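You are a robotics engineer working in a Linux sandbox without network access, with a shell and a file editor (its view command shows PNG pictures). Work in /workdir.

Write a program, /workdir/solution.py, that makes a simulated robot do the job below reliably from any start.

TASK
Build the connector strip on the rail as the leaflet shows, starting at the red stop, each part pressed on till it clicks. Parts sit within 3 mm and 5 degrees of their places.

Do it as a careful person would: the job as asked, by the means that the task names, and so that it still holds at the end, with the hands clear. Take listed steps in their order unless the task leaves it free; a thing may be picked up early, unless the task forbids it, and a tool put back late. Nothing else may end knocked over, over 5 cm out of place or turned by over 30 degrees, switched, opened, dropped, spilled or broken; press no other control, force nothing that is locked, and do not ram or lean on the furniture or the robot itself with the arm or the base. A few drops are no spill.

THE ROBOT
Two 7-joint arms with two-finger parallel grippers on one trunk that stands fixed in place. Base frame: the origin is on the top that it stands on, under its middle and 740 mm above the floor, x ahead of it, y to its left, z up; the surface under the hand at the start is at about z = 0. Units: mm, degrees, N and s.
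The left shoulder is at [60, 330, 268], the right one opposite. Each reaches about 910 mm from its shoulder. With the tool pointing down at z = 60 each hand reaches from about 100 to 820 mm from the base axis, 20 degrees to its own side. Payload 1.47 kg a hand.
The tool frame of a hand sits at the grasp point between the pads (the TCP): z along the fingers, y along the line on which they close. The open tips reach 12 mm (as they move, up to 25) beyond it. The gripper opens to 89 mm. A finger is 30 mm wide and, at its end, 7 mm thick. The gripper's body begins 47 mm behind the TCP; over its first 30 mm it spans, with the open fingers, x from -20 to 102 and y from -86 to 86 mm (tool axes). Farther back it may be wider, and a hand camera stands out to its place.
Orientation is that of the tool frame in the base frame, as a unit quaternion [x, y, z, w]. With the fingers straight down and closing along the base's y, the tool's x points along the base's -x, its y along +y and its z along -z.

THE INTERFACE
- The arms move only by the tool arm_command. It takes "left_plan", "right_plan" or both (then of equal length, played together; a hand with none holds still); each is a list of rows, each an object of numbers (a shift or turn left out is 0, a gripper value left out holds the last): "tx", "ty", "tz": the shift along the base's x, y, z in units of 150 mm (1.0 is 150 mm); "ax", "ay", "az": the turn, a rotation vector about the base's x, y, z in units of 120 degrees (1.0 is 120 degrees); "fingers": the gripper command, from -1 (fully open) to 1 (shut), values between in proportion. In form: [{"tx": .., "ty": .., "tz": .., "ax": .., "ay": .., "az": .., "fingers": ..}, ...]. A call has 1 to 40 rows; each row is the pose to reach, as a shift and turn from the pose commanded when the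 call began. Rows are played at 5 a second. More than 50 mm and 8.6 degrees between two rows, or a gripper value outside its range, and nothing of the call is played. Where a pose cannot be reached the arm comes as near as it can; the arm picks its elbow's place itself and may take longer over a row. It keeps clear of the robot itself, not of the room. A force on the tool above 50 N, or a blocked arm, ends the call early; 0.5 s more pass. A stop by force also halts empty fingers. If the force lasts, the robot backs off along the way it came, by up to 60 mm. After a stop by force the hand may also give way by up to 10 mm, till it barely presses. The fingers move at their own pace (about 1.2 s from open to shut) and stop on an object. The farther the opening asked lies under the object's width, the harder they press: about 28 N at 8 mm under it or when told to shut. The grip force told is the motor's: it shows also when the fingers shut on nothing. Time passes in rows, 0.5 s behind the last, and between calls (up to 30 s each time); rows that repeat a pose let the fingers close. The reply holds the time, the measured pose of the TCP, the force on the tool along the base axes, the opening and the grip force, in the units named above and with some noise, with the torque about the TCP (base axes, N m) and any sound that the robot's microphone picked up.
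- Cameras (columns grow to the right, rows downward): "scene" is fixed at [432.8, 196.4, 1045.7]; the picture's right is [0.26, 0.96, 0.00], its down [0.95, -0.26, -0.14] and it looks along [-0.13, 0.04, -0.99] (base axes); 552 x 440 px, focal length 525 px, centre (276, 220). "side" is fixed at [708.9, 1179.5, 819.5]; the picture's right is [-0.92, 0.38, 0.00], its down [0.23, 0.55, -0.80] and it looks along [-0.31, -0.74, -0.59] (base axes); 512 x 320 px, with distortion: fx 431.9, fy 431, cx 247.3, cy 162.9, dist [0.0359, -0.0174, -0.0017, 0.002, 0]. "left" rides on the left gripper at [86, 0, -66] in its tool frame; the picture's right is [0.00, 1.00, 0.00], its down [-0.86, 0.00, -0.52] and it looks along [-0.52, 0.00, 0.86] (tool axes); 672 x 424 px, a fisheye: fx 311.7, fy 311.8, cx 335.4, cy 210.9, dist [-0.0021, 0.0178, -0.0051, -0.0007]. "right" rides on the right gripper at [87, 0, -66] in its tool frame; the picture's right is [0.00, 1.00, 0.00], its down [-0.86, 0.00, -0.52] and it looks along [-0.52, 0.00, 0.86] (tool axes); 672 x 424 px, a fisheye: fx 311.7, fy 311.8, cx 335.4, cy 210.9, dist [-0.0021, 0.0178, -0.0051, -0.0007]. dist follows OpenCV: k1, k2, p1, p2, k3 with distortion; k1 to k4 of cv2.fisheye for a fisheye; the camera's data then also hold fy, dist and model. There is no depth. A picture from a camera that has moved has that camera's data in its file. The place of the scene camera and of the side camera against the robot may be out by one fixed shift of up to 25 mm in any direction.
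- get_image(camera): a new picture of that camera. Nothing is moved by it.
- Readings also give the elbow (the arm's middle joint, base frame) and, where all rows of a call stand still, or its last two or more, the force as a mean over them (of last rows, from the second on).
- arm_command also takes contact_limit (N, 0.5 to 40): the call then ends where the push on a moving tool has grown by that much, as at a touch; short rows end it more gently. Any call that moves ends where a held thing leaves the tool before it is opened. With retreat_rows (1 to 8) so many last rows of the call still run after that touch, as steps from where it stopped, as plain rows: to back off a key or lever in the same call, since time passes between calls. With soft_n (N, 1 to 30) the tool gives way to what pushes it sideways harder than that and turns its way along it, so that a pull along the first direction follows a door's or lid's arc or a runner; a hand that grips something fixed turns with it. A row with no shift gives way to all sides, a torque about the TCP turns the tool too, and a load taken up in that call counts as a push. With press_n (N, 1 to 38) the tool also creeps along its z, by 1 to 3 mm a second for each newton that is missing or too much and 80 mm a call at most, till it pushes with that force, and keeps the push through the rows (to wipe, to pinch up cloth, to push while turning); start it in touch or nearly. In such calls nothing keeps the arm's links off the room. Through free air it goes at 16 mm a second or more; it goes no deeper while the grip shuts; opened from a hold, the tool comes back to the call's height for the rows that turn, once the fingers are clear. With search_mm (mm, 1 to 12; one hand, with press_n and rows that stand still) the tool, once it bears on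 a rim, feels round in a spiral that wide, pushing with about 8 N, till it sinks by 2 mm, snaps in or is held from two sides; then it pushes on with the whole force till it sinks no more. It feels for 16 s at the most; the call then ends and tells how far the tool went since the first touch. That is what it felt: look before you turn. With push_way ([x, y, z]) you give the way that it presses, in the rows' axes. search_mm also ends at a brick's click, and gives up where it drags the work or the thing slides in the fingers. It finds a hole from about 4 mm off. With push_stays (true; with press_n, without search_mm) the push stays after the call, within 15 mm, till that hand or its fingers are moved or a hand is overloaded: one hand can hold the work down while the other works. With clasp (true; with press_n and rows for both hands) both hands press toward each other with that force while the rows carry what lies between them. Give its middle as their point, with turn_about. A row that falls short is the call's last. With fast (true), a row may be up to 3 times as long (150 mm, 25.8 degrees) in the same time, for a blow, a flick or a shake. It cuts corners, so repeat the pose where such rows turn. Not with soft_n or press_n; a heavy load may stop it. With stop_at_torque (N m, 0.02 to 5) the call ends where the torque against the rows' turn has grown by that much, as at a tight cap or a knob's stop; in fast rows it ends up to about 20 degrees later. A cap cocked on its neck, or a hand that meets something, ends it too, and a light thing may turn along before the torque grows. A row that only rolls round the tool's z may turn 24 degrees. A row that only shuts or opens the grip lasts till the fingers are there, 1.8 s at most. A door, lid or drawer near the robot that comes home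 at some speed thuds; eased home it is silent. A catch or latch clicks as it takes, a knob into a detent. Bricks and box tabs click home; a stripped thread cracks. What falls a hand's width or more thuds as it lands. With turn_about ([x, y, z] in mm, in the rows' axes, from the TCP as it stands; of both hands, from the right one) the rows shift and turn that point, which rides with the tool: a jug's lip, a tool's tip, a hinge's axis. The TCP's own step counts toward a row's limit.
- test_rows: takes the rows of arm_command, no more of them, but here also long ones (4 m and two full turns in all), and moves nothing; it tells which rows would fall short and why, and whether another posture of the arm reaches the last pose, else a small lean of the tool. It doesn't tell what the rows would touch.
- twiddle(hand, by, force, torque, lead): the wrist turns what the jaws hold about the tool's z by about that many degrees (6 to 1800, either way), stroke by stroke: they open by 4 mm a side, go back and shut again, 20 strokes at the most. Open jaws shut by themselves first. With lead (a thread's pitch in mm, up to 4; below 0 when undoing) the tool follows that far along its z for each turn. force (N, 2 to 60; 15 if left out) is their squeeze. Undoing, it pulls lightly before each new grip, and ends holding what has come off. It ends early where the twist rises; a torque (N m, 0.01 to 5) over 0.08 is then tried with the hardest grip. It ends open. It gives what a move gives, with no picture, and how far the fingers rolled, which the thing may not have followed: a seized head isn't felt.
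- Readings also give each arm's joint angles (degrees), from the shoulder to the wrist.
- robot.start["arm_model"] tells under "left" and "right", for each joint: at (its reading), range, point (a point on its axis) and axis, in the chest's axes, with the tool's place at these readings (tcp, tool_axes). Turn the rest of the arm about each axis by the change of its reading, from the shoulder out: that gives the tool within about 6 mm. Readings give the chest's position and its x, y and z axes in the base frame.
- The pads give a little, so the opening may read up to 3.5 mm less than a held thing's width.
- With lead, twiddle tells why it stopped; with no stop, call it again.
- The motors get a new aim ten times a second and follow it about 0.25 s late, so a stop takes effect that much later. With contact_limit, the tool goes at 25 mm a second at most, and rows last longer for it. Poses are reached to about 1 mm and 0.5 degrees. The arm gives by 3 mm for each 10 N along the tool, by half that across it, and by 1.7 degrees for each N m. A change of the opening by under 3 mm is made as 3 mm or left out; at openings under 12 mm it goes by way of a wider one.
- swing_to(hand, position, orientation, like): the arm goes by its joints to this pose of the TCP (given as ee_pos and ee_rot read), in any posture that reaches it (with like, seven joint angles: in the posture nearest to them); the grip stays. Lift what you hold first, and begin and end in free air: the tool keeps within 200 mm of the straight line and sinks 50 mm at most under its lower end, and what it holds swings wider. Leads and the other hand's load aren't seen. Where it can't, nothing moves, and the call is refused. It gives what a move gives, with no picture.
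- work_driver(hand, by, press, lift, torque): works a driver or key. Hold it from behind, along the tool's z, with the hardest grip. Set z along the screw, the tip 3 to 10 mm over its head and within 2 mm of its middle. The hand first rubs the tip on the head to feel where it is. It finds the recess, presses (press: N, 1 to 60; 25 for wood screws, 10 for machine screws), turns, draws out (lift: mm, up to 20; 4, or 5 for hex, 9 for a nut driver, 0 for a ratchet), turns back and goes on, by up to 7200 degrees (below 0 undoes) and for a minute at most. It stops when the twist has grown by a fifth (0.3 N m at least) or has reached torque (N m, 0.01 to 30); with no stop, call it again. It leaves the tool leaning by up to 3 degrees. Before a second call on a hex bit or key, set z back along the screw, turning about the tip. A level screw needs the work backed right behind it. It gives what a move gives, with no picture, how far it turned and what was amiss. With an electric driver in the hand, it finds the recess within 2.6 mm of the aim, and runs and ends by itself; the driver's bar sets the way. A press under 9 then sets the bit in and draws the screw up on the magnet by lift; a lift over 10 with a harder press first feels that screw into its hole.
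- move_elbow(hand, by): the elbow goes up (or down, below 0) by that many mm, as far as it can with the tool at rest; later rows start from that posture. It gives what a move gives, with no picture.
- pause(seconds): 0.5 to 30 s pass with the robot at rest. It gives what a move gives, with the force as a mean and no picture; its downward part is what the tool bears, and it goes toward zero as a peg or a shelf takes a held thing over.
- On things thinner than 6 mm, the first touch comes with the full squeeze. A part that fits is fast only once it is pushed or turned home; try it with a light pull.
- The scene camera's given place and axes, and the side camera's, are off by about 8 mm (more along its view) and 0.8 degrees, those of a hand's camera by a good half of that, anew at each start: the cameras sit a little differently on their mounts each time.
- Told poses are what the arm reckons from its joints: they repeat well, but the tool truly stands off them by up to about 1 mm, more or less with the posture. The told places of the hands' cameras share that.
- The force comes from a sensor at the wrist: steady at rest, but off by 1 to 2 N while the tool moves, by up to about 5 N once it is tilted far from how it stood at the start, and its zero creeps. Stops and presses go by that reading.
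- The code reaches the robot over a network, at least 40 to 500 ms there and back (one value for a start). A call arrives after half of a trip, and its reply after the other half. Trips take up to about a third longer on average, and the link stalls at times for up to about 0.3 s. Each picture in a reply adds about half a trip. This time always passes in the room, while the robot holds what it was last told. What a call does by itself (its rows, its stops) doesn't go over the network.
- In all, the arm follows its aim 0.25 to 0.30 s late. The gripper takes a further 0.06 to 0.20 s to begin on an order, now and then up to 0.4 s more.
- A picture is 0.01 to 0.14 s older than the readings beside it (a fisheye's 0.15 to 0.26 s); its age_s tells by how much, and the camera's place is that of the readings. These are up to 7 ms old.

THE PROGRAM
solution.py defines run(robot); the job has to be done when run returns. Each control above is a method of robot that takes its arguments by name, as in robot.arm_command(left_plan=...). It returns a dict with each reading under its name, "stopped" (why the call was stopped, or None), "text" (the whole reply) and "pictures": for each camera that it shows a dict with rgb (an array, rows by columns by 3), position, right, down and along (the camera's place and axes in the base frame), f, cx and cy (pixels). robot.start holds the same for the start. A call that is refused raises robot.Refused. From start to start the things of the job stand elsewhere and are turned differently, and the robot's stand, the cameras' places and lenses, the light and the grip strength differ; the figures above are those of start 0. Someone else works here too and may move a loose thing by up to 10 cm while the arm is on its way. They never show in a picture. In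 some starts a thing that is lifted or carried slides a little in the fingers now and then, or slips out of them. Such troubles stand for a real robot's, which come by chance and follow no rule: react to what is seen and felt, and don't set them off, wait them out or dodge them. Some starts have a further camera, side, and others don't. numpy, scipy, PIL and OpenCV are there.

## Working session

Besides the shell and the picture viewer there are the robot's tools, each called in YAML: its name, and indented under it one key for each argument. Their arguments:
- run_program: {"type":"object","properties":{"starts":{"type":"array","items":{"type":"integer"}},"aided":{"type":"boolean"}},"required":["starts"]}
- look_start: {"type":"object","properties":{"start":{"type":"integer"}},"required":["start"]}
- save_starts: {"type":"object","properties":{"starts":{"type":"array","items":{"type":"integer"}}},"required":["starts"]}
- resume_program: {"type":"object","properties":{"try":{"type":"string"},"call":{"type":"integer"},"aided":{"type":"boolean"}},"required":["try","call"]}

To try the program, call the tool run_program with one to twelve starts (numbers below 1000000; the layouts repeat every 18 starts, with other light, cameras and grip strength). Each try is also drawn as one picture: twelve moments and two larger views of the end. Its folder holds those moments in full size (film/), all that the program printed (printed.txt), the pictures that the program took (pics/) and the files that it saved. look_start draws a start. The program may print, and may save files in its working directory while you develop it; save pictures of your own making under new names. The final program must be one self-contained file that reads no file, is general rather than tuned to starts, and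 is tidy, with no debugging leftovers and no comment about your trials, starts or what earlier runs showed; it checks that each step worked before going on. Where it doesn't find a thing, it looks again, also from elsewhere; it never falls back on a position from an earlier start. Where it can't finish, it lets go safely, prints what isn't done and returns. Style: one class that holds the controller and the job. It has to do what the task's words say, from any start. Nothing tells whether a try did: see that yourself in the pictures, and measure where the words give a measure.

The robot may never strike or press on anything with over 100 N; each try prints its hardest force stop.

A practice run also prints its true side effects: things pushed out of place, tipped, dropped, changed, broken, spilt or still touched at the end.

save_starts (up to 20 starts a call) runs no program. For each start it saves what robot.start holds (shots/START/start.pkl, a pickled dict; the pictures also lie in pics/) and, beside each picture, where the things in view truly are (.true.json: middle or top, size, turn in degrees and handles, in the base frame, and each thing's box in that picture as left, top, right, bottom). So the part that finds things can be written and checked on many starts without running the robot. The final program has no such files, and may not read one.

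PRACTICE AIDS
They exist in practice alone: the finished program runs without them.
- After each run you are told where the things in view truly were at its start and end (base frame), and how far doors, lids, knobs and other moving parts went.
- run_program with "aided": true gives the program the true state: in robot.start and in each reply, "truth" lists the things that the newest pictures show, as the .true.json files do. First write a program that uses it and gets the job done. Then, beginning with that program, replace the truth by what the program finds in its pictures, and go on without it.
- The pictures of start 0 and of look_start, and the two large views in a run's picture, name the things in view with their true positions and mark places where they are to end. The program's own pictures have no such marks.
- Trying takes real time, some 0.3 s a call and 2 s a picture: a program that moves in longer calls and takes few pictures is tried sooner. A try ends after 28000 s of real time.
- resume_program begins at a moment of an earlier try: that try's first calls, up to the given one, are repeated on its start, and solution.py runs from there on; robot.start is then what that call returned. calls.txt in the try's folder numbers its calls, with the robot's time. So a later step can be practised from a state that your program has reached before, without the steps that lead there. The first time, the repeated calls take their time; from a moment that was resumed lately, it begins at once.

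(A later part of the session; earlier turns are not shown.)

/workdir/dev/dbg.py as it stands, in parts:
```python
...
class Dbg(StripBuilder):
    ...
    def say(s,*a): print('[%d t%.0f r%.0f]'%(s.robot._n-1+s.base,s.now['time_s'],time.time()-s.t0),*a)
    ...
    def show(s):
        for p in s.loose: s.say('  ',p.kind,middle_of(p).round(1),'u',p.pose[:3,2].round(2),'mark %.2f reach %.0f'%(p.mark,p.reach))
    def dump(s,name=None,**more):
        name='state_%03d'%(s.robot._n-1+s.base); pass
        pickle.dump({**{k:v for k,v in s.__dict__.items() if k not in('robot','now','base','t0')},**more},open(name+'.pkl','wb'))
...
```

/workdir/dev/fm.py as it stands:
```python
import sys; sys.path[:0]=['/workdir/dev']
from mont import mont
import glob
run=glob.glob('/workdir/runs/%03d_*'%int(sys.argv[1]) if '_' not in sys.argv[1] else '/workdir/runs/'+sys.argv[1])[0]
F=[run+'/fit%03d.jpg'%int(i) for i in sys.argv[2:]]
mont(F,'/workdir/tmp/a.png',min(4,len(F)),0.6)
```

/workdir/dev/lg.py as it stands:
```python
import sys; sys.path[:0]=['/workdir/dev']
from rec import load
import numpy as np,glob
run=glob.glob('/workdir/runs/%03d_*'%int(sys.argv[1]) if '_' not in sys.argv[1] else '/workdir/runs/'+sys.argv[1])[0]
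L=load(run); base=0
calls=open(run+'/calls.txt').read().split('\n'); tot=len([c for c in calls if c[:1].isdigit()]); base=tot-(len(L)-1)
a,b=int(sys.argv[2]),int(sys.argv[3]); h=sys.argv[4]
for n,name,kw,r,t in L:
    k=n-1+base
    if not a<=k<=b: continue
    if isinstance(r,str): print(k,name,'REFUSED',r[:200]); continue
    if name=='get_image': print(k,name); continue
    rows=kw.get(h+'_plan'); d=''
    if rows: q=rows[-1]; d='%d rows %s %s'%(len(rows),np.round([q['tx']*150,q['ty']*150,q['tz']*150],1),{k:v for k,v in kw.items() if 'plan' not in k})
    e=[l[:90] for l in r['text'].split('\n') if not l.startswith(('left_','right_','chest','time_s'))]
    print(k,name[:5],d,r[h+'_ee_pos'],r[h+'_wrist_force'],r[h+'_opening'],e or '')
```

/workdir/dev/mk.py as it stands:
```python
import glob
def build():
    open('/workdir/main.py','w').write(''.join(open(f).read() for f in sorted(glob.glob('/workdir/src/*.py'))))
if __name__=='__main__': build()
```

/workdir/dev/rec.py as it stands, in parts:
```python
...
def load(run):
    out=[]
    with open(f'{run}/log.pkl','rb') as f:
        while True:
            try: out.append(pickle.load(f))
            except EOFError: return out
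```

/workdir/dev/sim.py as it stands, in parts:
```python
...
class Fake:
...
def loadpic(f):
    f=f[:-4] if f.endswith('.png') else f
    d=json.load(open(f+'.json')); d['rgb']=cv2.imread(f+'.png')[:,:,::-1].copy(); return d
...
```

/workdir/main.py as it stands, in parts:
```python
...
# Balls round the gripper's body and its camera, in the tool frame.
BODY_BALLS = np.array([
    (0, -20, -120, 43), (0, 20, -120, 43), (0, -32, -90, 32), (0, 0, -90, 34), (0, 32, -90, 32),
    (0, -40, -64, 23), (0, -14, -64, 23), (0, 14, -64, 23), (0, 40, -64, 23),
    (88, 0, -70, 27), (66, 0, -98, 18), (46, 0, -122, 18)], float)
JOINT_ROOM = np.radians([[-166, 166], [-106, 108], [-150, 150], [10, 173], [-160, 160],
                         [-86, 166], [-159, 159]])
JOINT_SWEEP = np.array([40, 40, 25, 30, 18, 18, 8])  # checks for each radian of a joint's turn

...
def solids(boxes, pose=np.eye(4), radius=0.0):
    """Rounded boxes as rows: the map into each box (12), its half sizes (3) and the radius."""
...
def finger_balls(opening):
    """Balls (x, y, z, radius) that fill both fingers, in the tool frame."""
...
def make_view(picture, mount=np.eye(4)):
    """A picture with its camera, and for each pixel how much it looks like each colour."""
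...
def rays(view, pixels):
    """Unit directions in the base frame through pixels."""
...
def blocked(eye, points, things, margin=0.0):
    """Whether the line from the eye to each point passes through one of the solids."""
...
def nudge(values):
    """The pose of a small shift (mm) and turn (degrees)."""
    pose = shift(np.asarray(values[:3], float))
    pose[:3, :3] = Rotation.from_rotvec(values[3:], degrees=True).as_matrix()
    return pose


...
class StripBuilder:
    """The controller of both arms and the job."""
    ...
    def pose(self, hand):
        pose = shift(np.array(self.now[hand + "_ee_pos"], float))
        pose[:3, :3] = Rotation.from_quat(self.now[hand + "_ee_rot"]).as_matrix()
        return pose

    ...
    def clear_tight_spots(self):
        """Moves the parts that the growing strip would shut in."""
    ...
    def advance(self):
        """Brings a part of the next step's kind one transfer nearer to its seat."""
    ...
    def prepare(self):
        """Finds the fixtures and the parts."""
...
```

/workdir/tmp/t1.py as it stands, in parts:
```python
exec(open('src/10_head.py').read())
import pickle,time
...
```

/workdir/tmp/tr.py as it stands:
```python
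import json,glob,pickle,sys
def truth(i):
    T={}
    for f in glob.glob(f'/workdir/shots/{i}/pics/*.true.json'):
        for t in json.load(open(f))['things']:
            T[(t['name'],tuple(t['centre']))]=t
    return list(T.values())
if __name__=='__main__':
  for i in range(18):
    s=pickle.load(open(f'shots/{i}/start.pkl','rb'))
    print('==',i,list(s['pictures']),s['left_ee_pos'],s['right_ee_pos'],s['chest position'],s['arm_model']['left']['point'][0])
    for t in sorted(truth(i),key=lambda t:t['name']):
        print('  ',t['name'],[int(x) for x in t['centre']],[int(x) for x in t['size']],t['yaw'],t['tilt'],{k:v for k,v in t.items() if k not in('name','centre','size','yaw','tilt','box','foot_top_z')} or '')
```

View /workdir/start0/pics/000_scene.png

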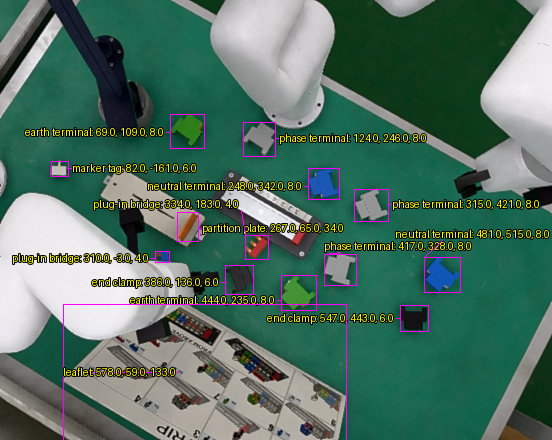

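```bash
cd /workdir && ls runs; cat runs/016*/printed.txt | cut -c1-220; cat dev/rec.py dev/mont.py; cat tmp/t7.py; ls runs/014*; ls runs/014*/pics | head -50
```

```text
002_start14
003_start1
004_start1
005_start1
006_start1
008_start1
008_start10
008_start5
009_start1
010_start1
011_start1
012_start1
013_start1
014_start0
015_start0
016_start0
[65 t108 r26] 90 0 z 54.7 up in tool [ 1. -0. -0.] F [ 5.4  -2.27  1.1 ] Tq [-0.2  -0.46  0.06]
[87 t137 r50] 80 0 z 39.3 up in tool [ 0.98 -0.   -0.18] F [ 6.57 -2.6   0.29] Tq [-0.28 -0.55  0.17]
[115 t174 r79] 70 0 z 23.3 up in tool [ 0.94  0.   -0.35] F [ 3.14 -0.92 -0.74] Tq [-0.11 -0.34 -0.05]
[132 t197 r98] 90 45 z 50.4 up in tool [ 0.71 -0.7   0.  ] F [ 1.84 -3.26 -0.02] Tq [-0.26 -0.17 -0.1 ]
[150 t224 r120] 90 -45 z 50.7 up in tool [ 0.71  0.71 -0.  ] F [1.05 1.07 0.22] Tq [ 0.06 -0.09  0.07]
[167 t250 r141] 90 90 z 65.6 up in tool [-0. -1. -0.] F [-1.72 -4.2   0.15] Tq [-0.32  0.14  0.04]
[186 t277 r162] 90 -90 z 65.7 up in tool [-0.    1.   -0.01] F [-0.12  2.5   0.38] Tq [ 0.14 -0.01 -0.02]
[210 t311 r189] 75 45 z 36.6 up in tool [ 0.68 -0.68 -0.26] F [ 1.24 -4.74 -0.86] Tq [-0.36 -0.09 -0.09]
[234 t346 r217] 75 -45 z 36.4 up in tool [ 0.68  0.68 -0.27] F [2.26 4.92 0.33] Tq [ 0.27 -0.18  0.1 ]
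import pickle,time
class Rec:
    """logs every call and reply (without pixels) to log.pkl"""
    def __init__(s,robot):
        s._r=robot; s.Refused=robot.Refused; s.start=robot.start; s._f=open('log.pkl','wb'); s._n=0; s._put('start',{},robot.start)
    def _put(s,name,kw,r):
        if isinstance(r,dict):
            r=dict(r); r['pictures']={c:{k:v for k,v in p.items() if k!='rgb'} for c,p in r.get('pictures',{}).items()}
        pickle.dump((s._n,name,kw,r,time.time()),s._f); s._f.flush()
    def __getattr__(s,name):
        def call(**kw):
            s._n+=1
            try: r=getattr(s._r,name)(**kw)
            except s.Refused as e:
                s._put(name,kw,str(e)); raise
            s._put(name,kw,r); return r
        return call
def load(run):
    out=[]
    with open(f'{run}/log.pkl','rb') as f:
        while True:
            try: out.append(pickle.load(f))
            except EOFError: return out
import cv2,numpy as np,sys
def mont(files,out,cols=2,scale=1.0,rot=False,crop=None):
    ims=[]
    for f in files:
        im=cv2.imread(f) if isinstance(f,str) else f
        if crop: im=im[crop[1]:crop[3],crop[0]:crop[2]]
        if rot: im=im[::-1,::-1].copy()
        im=cv2.resize(im,None,fx=scale,fy=scale,interpolation=cv2.INTER_CUBIC if scale>1 else cv2.INTER_AREA)
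        if isinstance(f,str): cv2.putText(im,f.split('/')[-1][:-4],(3,14),0,.5,(0,255,255),1)
        ims.append(im)
    H=max(i.shape[0] for i in ims);W=max(i.shape[1] for i in ims)
    ims=[cv2.copyMakeBorder(i,0,H-i.shape[0],0,W-i.shape[1],0) for i in ims]
    while len(ims)%cols: ims.append(np.zeros_like(ims[0]))
    cv2.imwrite(out,np.vstack([np.hstack(ims[i:i+cols]) for i in range(0,len(ims),cols)]))
import sys,time; sys.path[:0]=['dev']
from sim import *
tilt=lambda s:np.degrees(np.arccos(np.clip(-s.pose[2,2],-1,1)))
for i in map(int,sys.argv[1:]):
    b=scene(i); print('layout',i,len(b.loose)); t0=time.time(); N=0
    for st,(kind,_,_) in enumerate(STEPS):
        c=[p for p in b.loose if p.kind==kind]
        if not c: print('  missing',kind); b.done+=1; continue
        part=c[0]; line=str(part.pose[:2,3].round())
        for n in range(5):
            t=time.time(); opts=b.plan(part); dt=time.time()-t
            if not opts: line+=' NOPLAN'; break
            ok=False
            for o in opts[:4]:
                pick,put=o.pick,o.put
                b.use(pick.hand); b.now[pick.hand+'_opening']=pick.grip.width+GAPE
                if not b.travel(pick.hand,pick.joints): line+=' (no way to pick)'; continue
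                b.forget(part); b.held=Record(kind=kind,pose=np.linalg.inv(pick.grip.tool)); b.now[pick.hand+'_opening']=pick.grip.width
                ok=b.travel(pick.hand,put.joints); b.held=None; b.loose.append(part)
                if ok: break
                line+=' (no way to put)'
            if not ok: line+=' STUCK'; break
            stage='seat' if put.target.then is None else 'stand' if put.target.then.then is None else 'lay'; N+=1
            b.remember(put.target)
            line+=' | %s %s %.0f>%.0f c%.1f %.0f+%.0fs'%(stage,pick.hand[0],tilt(pick),tilt(put),o.cost,dt,time.time()-t-dt)
            part.pose=put.place
            if stage=='seat': break
        print('  ',kind[:5],line,flush=True); b.forget(part); b.done+=1
    print('  time %.0f legs %d picks %d'%(time.time()-t0,b.legs,N))
calls.txt
film
film.png
fit000.jpg
fit001.jpg
fit002.jpg
fit003.jpg
fit004.jpg
fit005.jpg
fit006.jpg
fit007.jpg
fit008.jpg
fit009.jpg
fit010.jpg
fit011.jpg
fit012.jpg
fit013.jpg
fit014.jpg
fit015.jpg
fit016.jpg
log.pkl
pics
printed.txt
solution.py
state_046.pkl
state_066.pkl
state_099.pkl
000_left.json
000_left.png
000_right.json
000_right.png
000_scene.json
000_scene.png
000_side.json
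000_side.png
009_left.json
009_left.png
012_left.json
012_left.png
016_left.json
016_left.png
020_left.json
020_left.png
023_left.json
023_left.png
027_left.json
027_left.png
031_left.json
031_left.png
034_left.json
034_left.png
039_left.json
039_left.png
043_left.json
043_left.png
047_left.json
047_left.png
051_left.json
051_left.png
055_left.json
055_left.png
060_left.json
060_left.png
065_left.json
065_left.png
069_left.json
069_left.png
075_left.json
075_left.png
080_left.json
080_left.png
093_left.json
093_left.png
097_left.json
097_left.png
103_left.json
103_left.png
```

```bash
cd /workdir && python - <<'E'
import re
s=open('src/10_head.py').read()
old=s[s.index('BODY_BALLS = np.array(['):s.index('JOINT_ROOM = ')]
new='''BODY_BALLS = np.array([
    (0, -20, -120, 43), (0, 20, -120, 43), (0, -32, -90, 32), (0, 0, -90, 34), (0, 32, -90, 32),
    (0, -43, -64, 23), (0, -14, -64, 23), (0, 14, -64, 23), (0, 43, -64, 23),
    (-14, -47, -54, 8), (-14, 47, -54, 8), (14, -47, -54, 8), (14, 47, -54, 8),
    (-49, -9, -86, 7.5), (-49, 9, -86, 7.5), (-35, 0, -104, 22),
    (88, 0, -70, 27), (66, 0, -98, 18), (46, 0, -122, 18)], float)
'''
open('src/10_head.py','w').write(s.replace(old,new))
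E
python dev/mk.py; python - <<'E'
import sys; sys.path.insert(0,'/workdir')
from main import *
B=np.vstack([BODY_BALLS,finger_balls(30)])
for u,z in (((1,0,0),54.7),((.985,0,-.174),39.3),((.966,0,-.259),27.8),((.94,0,-.342),23.3),((.707,.707,0),50.6),((0,1,0),65.7),((.683,.683,-.259),36.5)):
    print(z,(B[:,3]-B[:,:3]@u).max().round(1))
E
cat > solution.py <<'E'
import sys; sys.path.insert(0,'/workdir/dev')
from dbg import *
def run(robot):
    b=Dbg(robot); b.prepare(); b.show(); b.clear_tight_spots()
    try:
        while b.done<13: b.advance()
    except Setback as e:
        b.say('SETBACK',e); b.dump()
E
```

```text
54.7 57.0
39.3 40.8
27.8 32.6
23.3 24.1
50.6 57.1
65.7 66.0
36.5 35.8
```

run_program:
  starts: [0]
  aided: true

```text
start 0: the program ran to its end; ended at 271 s after 167 calls; force stops 0; side effects: none; picture: runs/017_start0/film.png
truly, at the start (base frame, mm): end clamp middle [547.0, 443.0, 6.0], turned -18.0 degrees; phase terminal middle [315.0, 421.0, 8.0], turned -83.0 degrees; phase terminal middle [124.0, 246.0, 8.0], turned 131.0 degrees; phase terminal middle [417.0, 328.0, 8.0], turned -120.0 degrees; partition plate middle [267.0, 65.0, 34.0], turned -135.0 degrees; neutral terminal middle [248.0, 342.0, 8.0], turned -89.0 degrees; neutral terminal middle [481.0, 515.0, 8.0], turned -56.0 degrees; earth terminal middle [444.0, 235.0, 8.0], turned -60.0 degrees; earth terminal middle [69.0, 109.0, 8.0], turned 131.0 degrees; end clamp middle [386.0, 136.0, 6.0], turned 95.0 degrees; plug-in bridge middle [334.0, 183.0, 4.0], turned 126.0 degrees; plug-in bridge middle [310.0, -3.0, 4.0], turned 170.0 degrees; marker tag middle [82.0, -161.0, 6.0], turned 165.0 degrees; leaflet middle [578.0, 59.0, 133.0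], turned -134.0 degrees
truly, at the end (base frame, mm): end clamp middle [547.0, 443.0, 6.0], turned -18.0 degrees; phase terminal middle [315.0, 421.0, 8.0], turned -83.0 degrees; phase terminal middle [124.0, 246.0, 8.0], turned 131.0 degrees; phase terminal middle [441.0, 372.0, 26.0], turned 83.0 degrees; partition plate middle [267.0, 65.0, 34.0], turned -135.0 degrees; neutral terminal middle [248.0, 342.0, 8.0], turned -89.0 degrees; neutral terminal middle [481.0, 515.0, 8.0], turned -56.0 degrees; earth terminal middle [444.0, 235.0, 8.0], turned -60.0 degrees; earth terminal middle [69.0, 109.0, 8.0], turned 131.0 degrees; end clamp middle [324.0, 261.0, 41.0], turned -135.0 degrees; plug-in bridge middle [334.0, 183.0, 4.0], turned 126.0 degrees; plug-in bridge middle [310.0, -3.0, 4.0], turned 170.0 degrees; marker tag middle [82.0, -161.0, 6.0], turned 165.0 degrees; leaflet middle [578.0, 59.0, 133.0], turned -134.0 degrees
 -0.7] rv [-1.9 -0.   0. ] sup 1.00
[94 t155 r152] STEP 0 end clamp seat left 0>0 [401. 439.  22.] [324. 261.  17.]
   fit013 err [ 0.2 -0.3 -1. ] was [ 0.   0.3 -1. ] measure_loose end clamp d [ 0.1 -0.6 -0. ] rv [ 0.  0. -0.] sup 0.95
   fit014 err [ 0.1 -0.4 -1. ] was [ 0.2 -0.3 -1. ] measure_loose end clamp d [-0.1 -0.1 -0. ] rv [ 0.  -0.  -0.4] sup 0.97
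   fit015 err [ 0.4  0.8 -1.6] was [ 0.3 -0.6 -0.4] measure_held end clamp d [ 0.2  1.4 -1.2] rv [ 1.8 -0.1  0.2] sup 0.95
   fit016 err [ 0.4  1.3 -1.5] was [ 0.1  0.9 -1.7] measure_held end clamp d [0.4 0.4 0.2] rv [ 0.3 -0.2  0. ] sup 0.78
[112 t184 r188]    enter_rail at [-59.5  -0.6  31.1] F [-0.3  0.  -0.4] T [ 0.01 -0.04  0.  ]
[117 t191 r199]    enter_rail at [-61.4   0.1  21.8] F [-0.7  0.  -0.2] T [-0.  -0.1  0. ]
[118 t192 r201]    enter_rail at [-62.   -0.   21.3] F [ 1.5 -0.6 -0.3] T [-0.06 -0.18 -0.03]
[119 t194 r204]    press at [-62.1   0.   19.9] F [ 4.  -0.3  1.6] T [ 0.03 -0.21 -0.07]
[120 t196 r209]    press at [-62.2   0.3  18.7] F [ 5.1 -3.   8.2] T [-0.06 -0.16 -0.06]
[121 t198 r212]    press at [-62.2   0.2  18.5] F [ 7.4 -5.9 16.6] T [-0.22 -0.2  -0.01]
[122 t200 r216] arm_command ['heard: snap']
[122 t200 r216]    press at [-62.6   0.1  17.7] F [  4.9 -10.1  22.5] T [-0.3  -0.21  0.01]
[123 t201 r220]    press at [-62.7   0.1  17.8] F [ 0.1 -3.5  6.4] T [-0.09 -0.28 -0.1 ]
[125 t205 r227] STEP 1 phase terminal lay left 0>0 [418. 330.   8.] [452. 426.   8.]
   fit017 err [-0.5 -0.5 -0.5] was [-0.3 -0.5 -1.6] measure_loose phase terminal d [-0.2  0.   1.1] rv [-0.  -0.2 -0. ] sup 0.94
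   fit018 err [-0.8 -0.5 -0.6] was [-0.5 -0.5 -0.5] measure_loose phase terminal d [-0.3  0.  -0.1] rv [ 0.  0. -0.] sup 0.94
   fit019 err [-0.5  0.9 -1.2] was [-0.3  0.1 -0.4] measure_held phase terminal d [-0.1  0.8 -0.7] rv [ 1.3  0.2 -0.1] sup 0.90
   fit020 err [-0.5  1.2 -1.3] was [-0.7  1.2 -0.9] measure_held phase terminal d [ 0.2 -0.  -0.5] rv [-0.3 -0.1 -0.1] sup 0.97
[149 t243 r263] STEP 1 phase terminal stand left 60>30 [459. 401.   8.] [440. 371.   0.]
   fit021 err [-0.1 -0.5 -0.1] was [-1.1 -0.5 -1.8] measure_loose phase terminal d [1.  0.  1.7] rv [-0.   0.1  0. ] sup 0.86
   fit022 err [-0.1 -0.5 -0.3] was [-0.1 -0.5 -0.1] measure_loose phase terminal d [ 0.   0.  -0.2] rv [-0.  -0.1  0. ] sup 0.84
   fit023 err [-0.3  2.7  1. ] was [-0.4  0.4  0.4] measure_held phase terminal d [0.1 2.3 0.5] rv [-3.9  0.   0.1] sup 0.89
[166 t271 r286] SETBACK the part slipped out of the fingers
```

```bash
cd /workdir && head -60 runs/017*/printed.txt | cut -c1-200; python dev/lg.py 17 149 170 left; python dev/fm.py 17 21 22 23
```

```text
   locate (400, 600, 180) [286.4 221.7   0. ] rv[  -0.    -0.  -135.3] 0.82
   locate (300, 160, 40) [508.  130.2   0. ] rv[  -0.    -0.  -133.5] 0.78
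   locate (60, 60, 10) [282.9 213.6   0. ] rv[  -0.    -0.  -134.9] 0.90
   adjust [ 1.5 -1.4 -7. ] rv[ 0.2 -0.4 -0.3] 16 0.22
   adjust [ 1.7 -1.3 -7. ] rv[ 0.3 -0.4 -0.3] 19 0.25
[21 t32 r31] calibrated left [ 1.7 -1.3 -7. ] rv[ 0.3 -0.4 -0.3] rail [279.3 215.6  -0.1] rv[  -0.    -0.  -134.8]
   locate (300, 250, 90) [207.    4.9  -0.1] rv[  -0.    -0.  -134.9] 1.00
[36 t57 r58]    partition plate [267.7  65.7  33.4] u [0. 0. 1.] mark 1.00 reach 100
[36 t57 r58]    end clamp [385.9 135.8   6. ] u [-0.1  1.  -0. ] mark 0.82 reach 383
[36 t57 r58]    neutral terminal [247.3 342.7   7.5] u [ 0.02 -1.    0.  ] mark 0.91 reach 434
[36 t57 r58]    blue bridge [309.8  -2.2   4. ] u [0.16 0.99 0.  ] mark 0.86 reach 355
[36 t57 r58]    earth terminal [ 69.2 109.3   7.5] u [-0.66  0.75 -0.  ] mark 0.91 reach 367
[36 t57 r58]    marker tag [  82.5 -160.4    5.5] u [ 0.97 -0.25  0.  ] mark 0.92 reach 424
[36 t57 r58]    phase terminal [123.3 246.8   7.5] u [-0.66  0.75 -0.  ] mark 0.92 reach 390
[36 t57 r58]    phase terminal [315.  423.3   7.5] u [ 0.12 -0.99 -0.  ] mark 0.93 reach 497
[36 t57 r58]    red bridge [333.4 183.1   4. ] u [ 0.82  0.58 -0.  ] mark 0.87 reach 376
[36 t57 r58]    earth terminal [445.  234.7   7.5] u [ 0.5  -0.86  0.  ] mark 0.85 reach 400
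[36 t57 r58]    phase terminal [417.5 329.6   7.5] u [-0.5  -0.87  0.  ] mark 0.88 reach 435
[36 t57 r58]    end clamp [546.4 443.4   6. ] u [ 0.95 -0.31 -0.  ] mark 0.78 reach 367
[36 t57 r58]    neutral terminal [480.6 516.4   7.5] u [ 0.55 -0.84  0.  ] mark 0.91 reach 391
[46 t76 r76] inspected red bridge [333.3 182.7   3.7] n [0.04 0.01 1.  ]
[46 t76 r79] STEP 0 end clamp lay left 0>0 [386. 136.   6.] [532. 284.   6.]
   fit005 err [ 0.5 -0.  -0. ] was [ 0.1 -0.  -0.1] measure_loose end clamp d [ 0.3 -0.   0.1] rv [-0.  -0.1 -0. ] sup 0.92
   fit006 err [ 0.5 -0.   0.2] was [ 0.5 -0.  -0. ] measure_loose end clamp d [ 0.  -0.   0.2] rv [-0. -0.  0.] sup 0.97
   fit007 err [ 0.7 -0.9 -0.1] was [ 0.5 -0.   0.6] measure_held end clamp d [ 0.2 -0.9 -0.7] rv [-1.3  0.  -0.1] sup 0.94
   fit008 err [ 0.4 -0.8 -0.5] was [ 0.3  0.  -0.5] measure_held end clamp d [ 0.2 -0.8 -0.1] rv [ 3.1  0.  -0.1] sup 0.94
[69 t118 r117] STEP 0 end clamp stand left 30>60 [534. 306.   6.] [401. 439.   0.]
   fit009 err [ 0.9 -0.   1. ] was [ 0.9 -0.  -0. ] measure_loose end clamp d [-0.1 -0.   1. ] rv [-0.  -0.8  0. ] sup 0.99
   fit010 err [ 0.6 -0.   1.2] was [ 0.9 -0.   1. ] measure_loose end clamp d [-0.2 -0.   0.2] rv [-0. -0. -0.] sup 0.99
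   fit011 err [0.1 0.3 0. ] was [-0.  -0.1  1.4] measure_held end clamp d [ 0.1  0.4 -1.4] rv [ 0.5  0.1 -0. ] sup 0.59
   fit012 err [ 0.   0.2 -1.1] was [ 0.1  0.5 -0.4] measure_held end clamp d [-0.1 -0.3 -0.7] rv [-1.9 -0.   0. ] sup 1.00
[94 t155 r152] STEP 0 end clamp seat left 0>0 [401. 439.  22.] [324. 261.  17.]
   fit013 err [ 0.2 -0.3 -1. ] was [ 0.   0.3 -1. ] measure_loose end clamp d [ 0.1 -0.6 -0. ] rv [ 0.  0. -0.] sup 0.95
   fit014 err [ 0.1 -0.4 -1. ] was [ 0.2 -0.3 -1. ] measure_loose end clamp d [-0.1 -0.1 -0. ] rv [ 0.  -0.  -0.4] sup 0.97
   fit015 err [ 0.4  0.8 -1.6] was [ 0.3 -0.6 -0.4] measure_held end clamp d [ 0.2  1.4 -1.2] rv [ 1.8 -0.1  0.2] sup 0.95
   fit016 err [ 0.4  1.3 -1.5] was [ 0.1  0.9 -1.7] measure_held end clamp d [0.4 0.4 0.2] rv [ 0.3 -0.2  0. ] sup 0.78
[112 t184 r188]    enter_rail at [-59.5  -0.6  31.1] F [-0.3  0.  -0.4] T [ 0.01 -0.04  0.  ]
[117 t191 r199]    enter_rail at [-61.4   0.1  21.8] F [-0.7  0.  -0.2] T [-0.  -0.1  0. ]
[118 t192 r201]    enter_rail at [-62.   -0.   21.3] F [ 1.5 -0.6 -0.3] T [-0.06 -0.18 -0.03]
[119 t194 r204]    press at [-62.1   0.   19.9] F [ 4.  -0.3  1.6] T [ 0.03 -0.21 -0.07]
[120 t196 r209]    press at [-62.2   0.3  18.7] F [ 5.1 -3.   8.2] T [-0.06 -0.16 -0.06]
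[121 t198 r212]    press at [-62.2   0.2  18.5] F [ 7.4 -5.9 16.6] T [-0.22 -0.2  -0.01]
[122 t200 r216] arm_command ['heard: snap']
[122 t200 r216]    press at [-62.6   0.1  17.7] F [  4.9 -10.1  22.5] T [-0.3  -0.21  0.01]
[123 t201 r220]    press at [-62.7   0.1  17.8] F [ 0.1 -3.5  6.4] T [-0.09 -0.28 -0.1 ]
[125 t205 r227] STEP 1 phase terminal lay left 0>0 [418. 330.   8.] [452. 426.   8.]
   fit017 err [-0.5 -0.5 -0.5] was [-0.3 -0.5 -1.6] measure_loose phase terminal d [-0.2  0.   1.1] rv [-0.  -0.2 -0. ] sup 0.94
   fit018 err [-0.8 -0.5 -0.6] was [-0.5 -0.5 -0.5] measure_loose phase terminal d [-0.3  0.  -0.1] rv [ 0.  0. -0.] sup 0.94
   fit019 err [-0.5  0.9 -1.2] was [-0.3  0.1 -0.4] measure_held phase terminal d [-0.1  0.8 -0.7] rv [ 1.3  0.2 -0.1] sup 0.90
   fit020 err [-0.5  1.2 -1.3] was [-0.7  1.2 -0.9] measure_held phase terminal d [ 0.2 -0.  -0.5] rv [-0.3 -0.1 -0.1] sup 0.97
[149 t243 r263] STEP 1 phase terminal stand left 60>30 [459. 401.   8.] [440. 371.   0.]
   fit021 err [-0.1 -0.5 -0.1] was [-1.1 -0.5 -1.8] measure_loose phase terminal d [1.  0.  1.7] rv [-0.   0.1  0. ] sup 0.86
   fit022 err [-0.1 -0.5 -0.3] was [-0.1 -0.5 -0.1] measure_loose phase terminal d [ 0.   0.  -0.2] rv [-0.  -0.1  0. ] sup 0.84
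   fit023 err [-0.3  2.7  1. ] was [-0.4  0.4  0.4] measure_held phase terminal d [0.1 2.3 0.5] rv [-3.9  0.   0.1] sup 0.89
[166 t271 r286] SETBACK the part slipped out of the fingers
149 arm_c 5 rows [ 0.  0. 75.] {} [458.4, 404.1, 97.6] [-0.2, -0.2, -0.1] 66.5 ["left joints allow a turn about the tool's z of: [270.0, -80.0]"]
150 arm_c 2 rows [0. 0. 0.] {} [458.4, 404.0, 97.1] [-0.2, -0.3, -0.2] 66.5 ["left joints allow a turn about the tool's z of: [270.0, -80.0]"]
151 swing  [434.5, 387.9, 102.3] [-0.1, -0.4, 0.1] 66.5 
152 swing  [460.2, 398.9, 100.2] [0.3, 0.0, 0.7] 66.5 
153 pause  [460.4, 398.7, 100.2] [0.3, -0.1, 0.7] 66.5 
154 get_image
155 arm_c 2 rows [  1.5  -2.  -37.1] {} [462.1, 395.9, 64.0] [-0.1, -0.1, 1.1] 66.5 ["left joints allow a turn about the tool's z of: [330.0, -100.0]"]
156 pause  [462.1, 395.9, 63.9] [-0.2, 0.0, 1.1] 66.5 
157 get_image
158 arm_c 2 rows [-0.3  1.  -0.8] {} [461.6, 397.1, 62.9] [-0.5, -0.4, 1.2] 66.5 ["left joints allow a turn about the tool's z of: [330.0, -100.0]"]
159 arm_c 9 rows [  0.2  -0.2 -37.3] {'contact_limit': 6} [461.9, 397.1, 25.8] [-0.2, 0.1, 1.2] 66.5 ["left joints allow a turn about the tool's z of: [340.0, -90.0]"]
160 arm_c 2 rows [0. 0. 0.] {} [462.2, 396.8, 25.6] [-0.3, -0.5, 1.5] 54.1 ["left joints allow a turn about the tool's z of: [340.0, -90.0]"]
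161 arm_c 7 rows [ 0.  0. 75.] {} [462.0, 397.2, 100.8] [-0.4, -0.1, 0.4] 54.1 ["left joints allow a turn about the tool's z of: [320.0, -100.0]"]
162 pause  [462.1, 397.1, 100.5] [-0.1, -0.2, 0.5] 54.1 
163 get_image
164 swing  [401.3, 385.5, 98.8] [0.3, 0.0, -0.2] 54.1 
165 swing  [442.7, 389.1, 104.3] [0.0, 0.1, 0.0] 53.6 
166 pause  [441.8, 388.6, 104.4] [0.1, -0.1, -0.1] 0.0 
```

View /workdir/tmp/a.png

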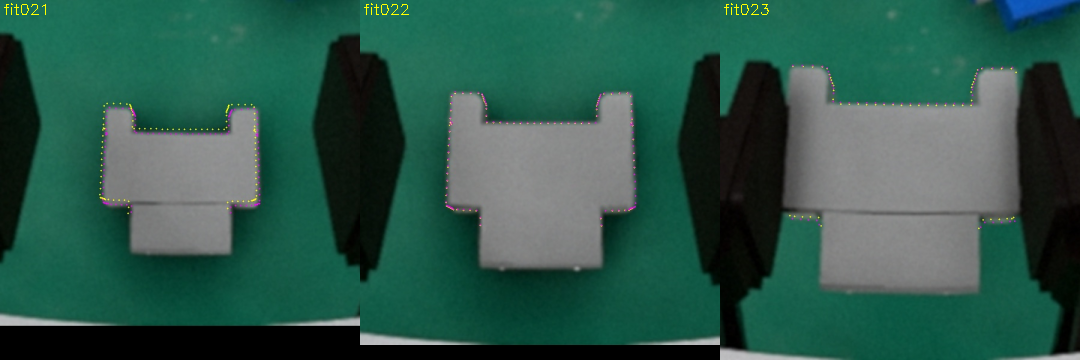

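```bash
cd /workdir && cat > tmp/t20.py <<'E'
import sys; sys.path[:0]=['dev']
from sim import *
from rec import load
import glob
run='runs/017_start0'; L=load(run)
ims=[]
b=StripBuilder(Fake(0)); b.mounts={'left':nudge(np.array([1.7,-1.3,-7,.3,-.4,-.3]))}
for k in (163,154):
    b.now=L[k][3]
    v=make_view(loadpic(f'{run}/pics/{k:03d}_left'),b.mounts['left'])
    im=np.clip(v.rgb,0,255).astype(np.uint8)[:,:,::-1].copy()
    uv=np.stack(np.meshgrid(np.arange(672),np.arange(424)),-1)
    pts=v.pose[:3,3]+rays(v,uv)*200
    for box,c in (((-45,45,-65,65,-140,-50),(0,0,255)),((-22,22,-60,60,-140,-47),(255,0,0)),((-30,30,-60,60,-140,-47),(0,255,255))):
        m=blocked(v.pose[:3,3],pts,solids([box],b.pose('left'))).astype(np.uint8)
        cs,_=cv2.findContours(m,cv2.RETR_LIST,cv2.CHAIN_APPROX_NONE); cv2.drawContours(im,cs,-1,c,1)
    ims.append(im)
cv2.imwrite('tmp/a.png',np.hstack(ims))
E
python tmp/t20.py
```

```text
Traceback (most recent call last):
  File "/workdir/tmp/t20.py", line 10, in <module>
    v=make_view(loadpic(f'{run}/pics/{k:03d}_left'),b.mounts['left'])
                ~~~~~~~^^^^^^^^^^^^^^^^^^^^^^^^^^^^
  File "/workdir/dev/sim.py", line 18, in loadpic
    d=json.load(open(f+'.json')); d['rgb']=cv2.imread(f+'.png')[:,:,::-1].copy(); return d
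                ~~~~^^^^^^^^^^^
FileNotFoundError: [Errno 2] No such file or directory: 'runs/017_start0/pics/154_left.json'
```

View /workdir/tmp/a.png

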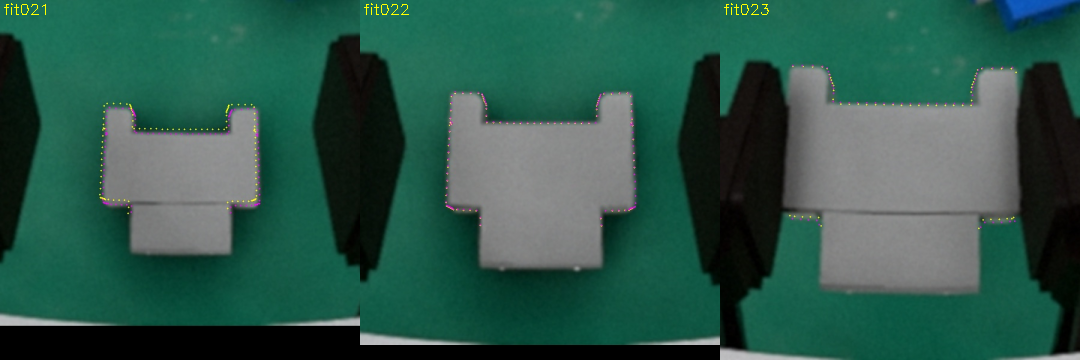

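```bash
cd /workdir && ls runs/017*/pics/*.png | xargs -n1 basename | tr '\n' ' '; tail -22 runs/017*/calls.txt | cut -c1-100
```

```text
000_left.png 000_right.png 000_scene.png 000_side.png 009_left.png 012_left.png 016_left.png 020_left.png 023_left.png 027_left.png 031_left.png 034_left.png 039_left.png 043_left.png 047_left.png 051_left.png 055_left.png 060_left.png 067_left.png 070_left.png 077_left.png 080_left.png 094_left.png 097_left.png 107_left.png 112_left.png 125_left.png 128_left.png 134_left.png 137_left.png 160_left.png 163_left.png 172_left.png 175_left.png 188_left.png 191_left.png 198_left.png 146 236.7 s arm_command
147 238.1 s arm_command
148 239.4 s arm_command
149 241.0 s arm_command
150 242.8 s arm_command
151 244.7 s arm_command
152 246.5 s swing_to
153 248.9 s swing_to
154 250.2 s pause
155 250.5 s get_image
156 253.0 s arm_command
157 254.3 s pause
158 254.6 s get_image
159 256.3 s arm_command
160 259.0 s arm_command
161 261.0 s arm_command
162 263.2 s arm_command
163 264.6 s pause
164 264.9 s get_image
165 267.3 s swing_to
166 269.3 s swing_to
167 270.6 s pause
```

```bash
cd /workdir && head -5 runs/017*/calls.txt; head -3 runs/015*/calls.txt; sed -n 45,50p runs/015*/calls.txt; cat runs/015*/solution.py; cat > dev/pics.py <<'E'
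import glob
from rec import load
def pics(run):
    """[(log index, readings, picture file)] in order"""
    L=load(run); F=sorted(f for f in glob.glob(run+'/pics/*.png') if '/000_' not in f); out=[]; now=L[0][3]
    G=[]
    for n,name,kw,r,t in L:
        if name=='get_image': G.append((n,now))
        elif not isinstance(r,str): now=r
    return [(n,now,f) for (n,now),f in zip(G[::-1],F[::-1])][::-1]
E
sed -i 's/for k in (163,154):/from pics import pics\nfor k,now,f in pics(run)[-3::2]:/; s/b.now=L\[k\]\[3\]/b.now=now/; s#loadpic(f.{run}/pics/{k:03d}_left.)#loadpic(f)#' tmp/t20.py; python tmp/t20.py
```

```text
1 1.9 s arm_command
2 3.1 s arm_command
3 5.6 s swing_to
4 7.3 s swing_to
5 9.4 s swing_to
1 1.9 s arm_command
2 3.1 s arm_command
3 5.5 s swing_to
45 73.4 s swing_to
46 74.8 s pause
47 75.0 s get_image
48 79.5 s arm_command
49 82.6 s swing_to
50 83.9 s pause
import sys; sys.path.insert(0,'/workdir/dev')
from dbg import *
def run(robot):
    b=Dbg(robot); b.prepare(); b.show(); b.say(b.wanted()); b.clear_tight_spots()
    while b.done<13: b.advance()
```

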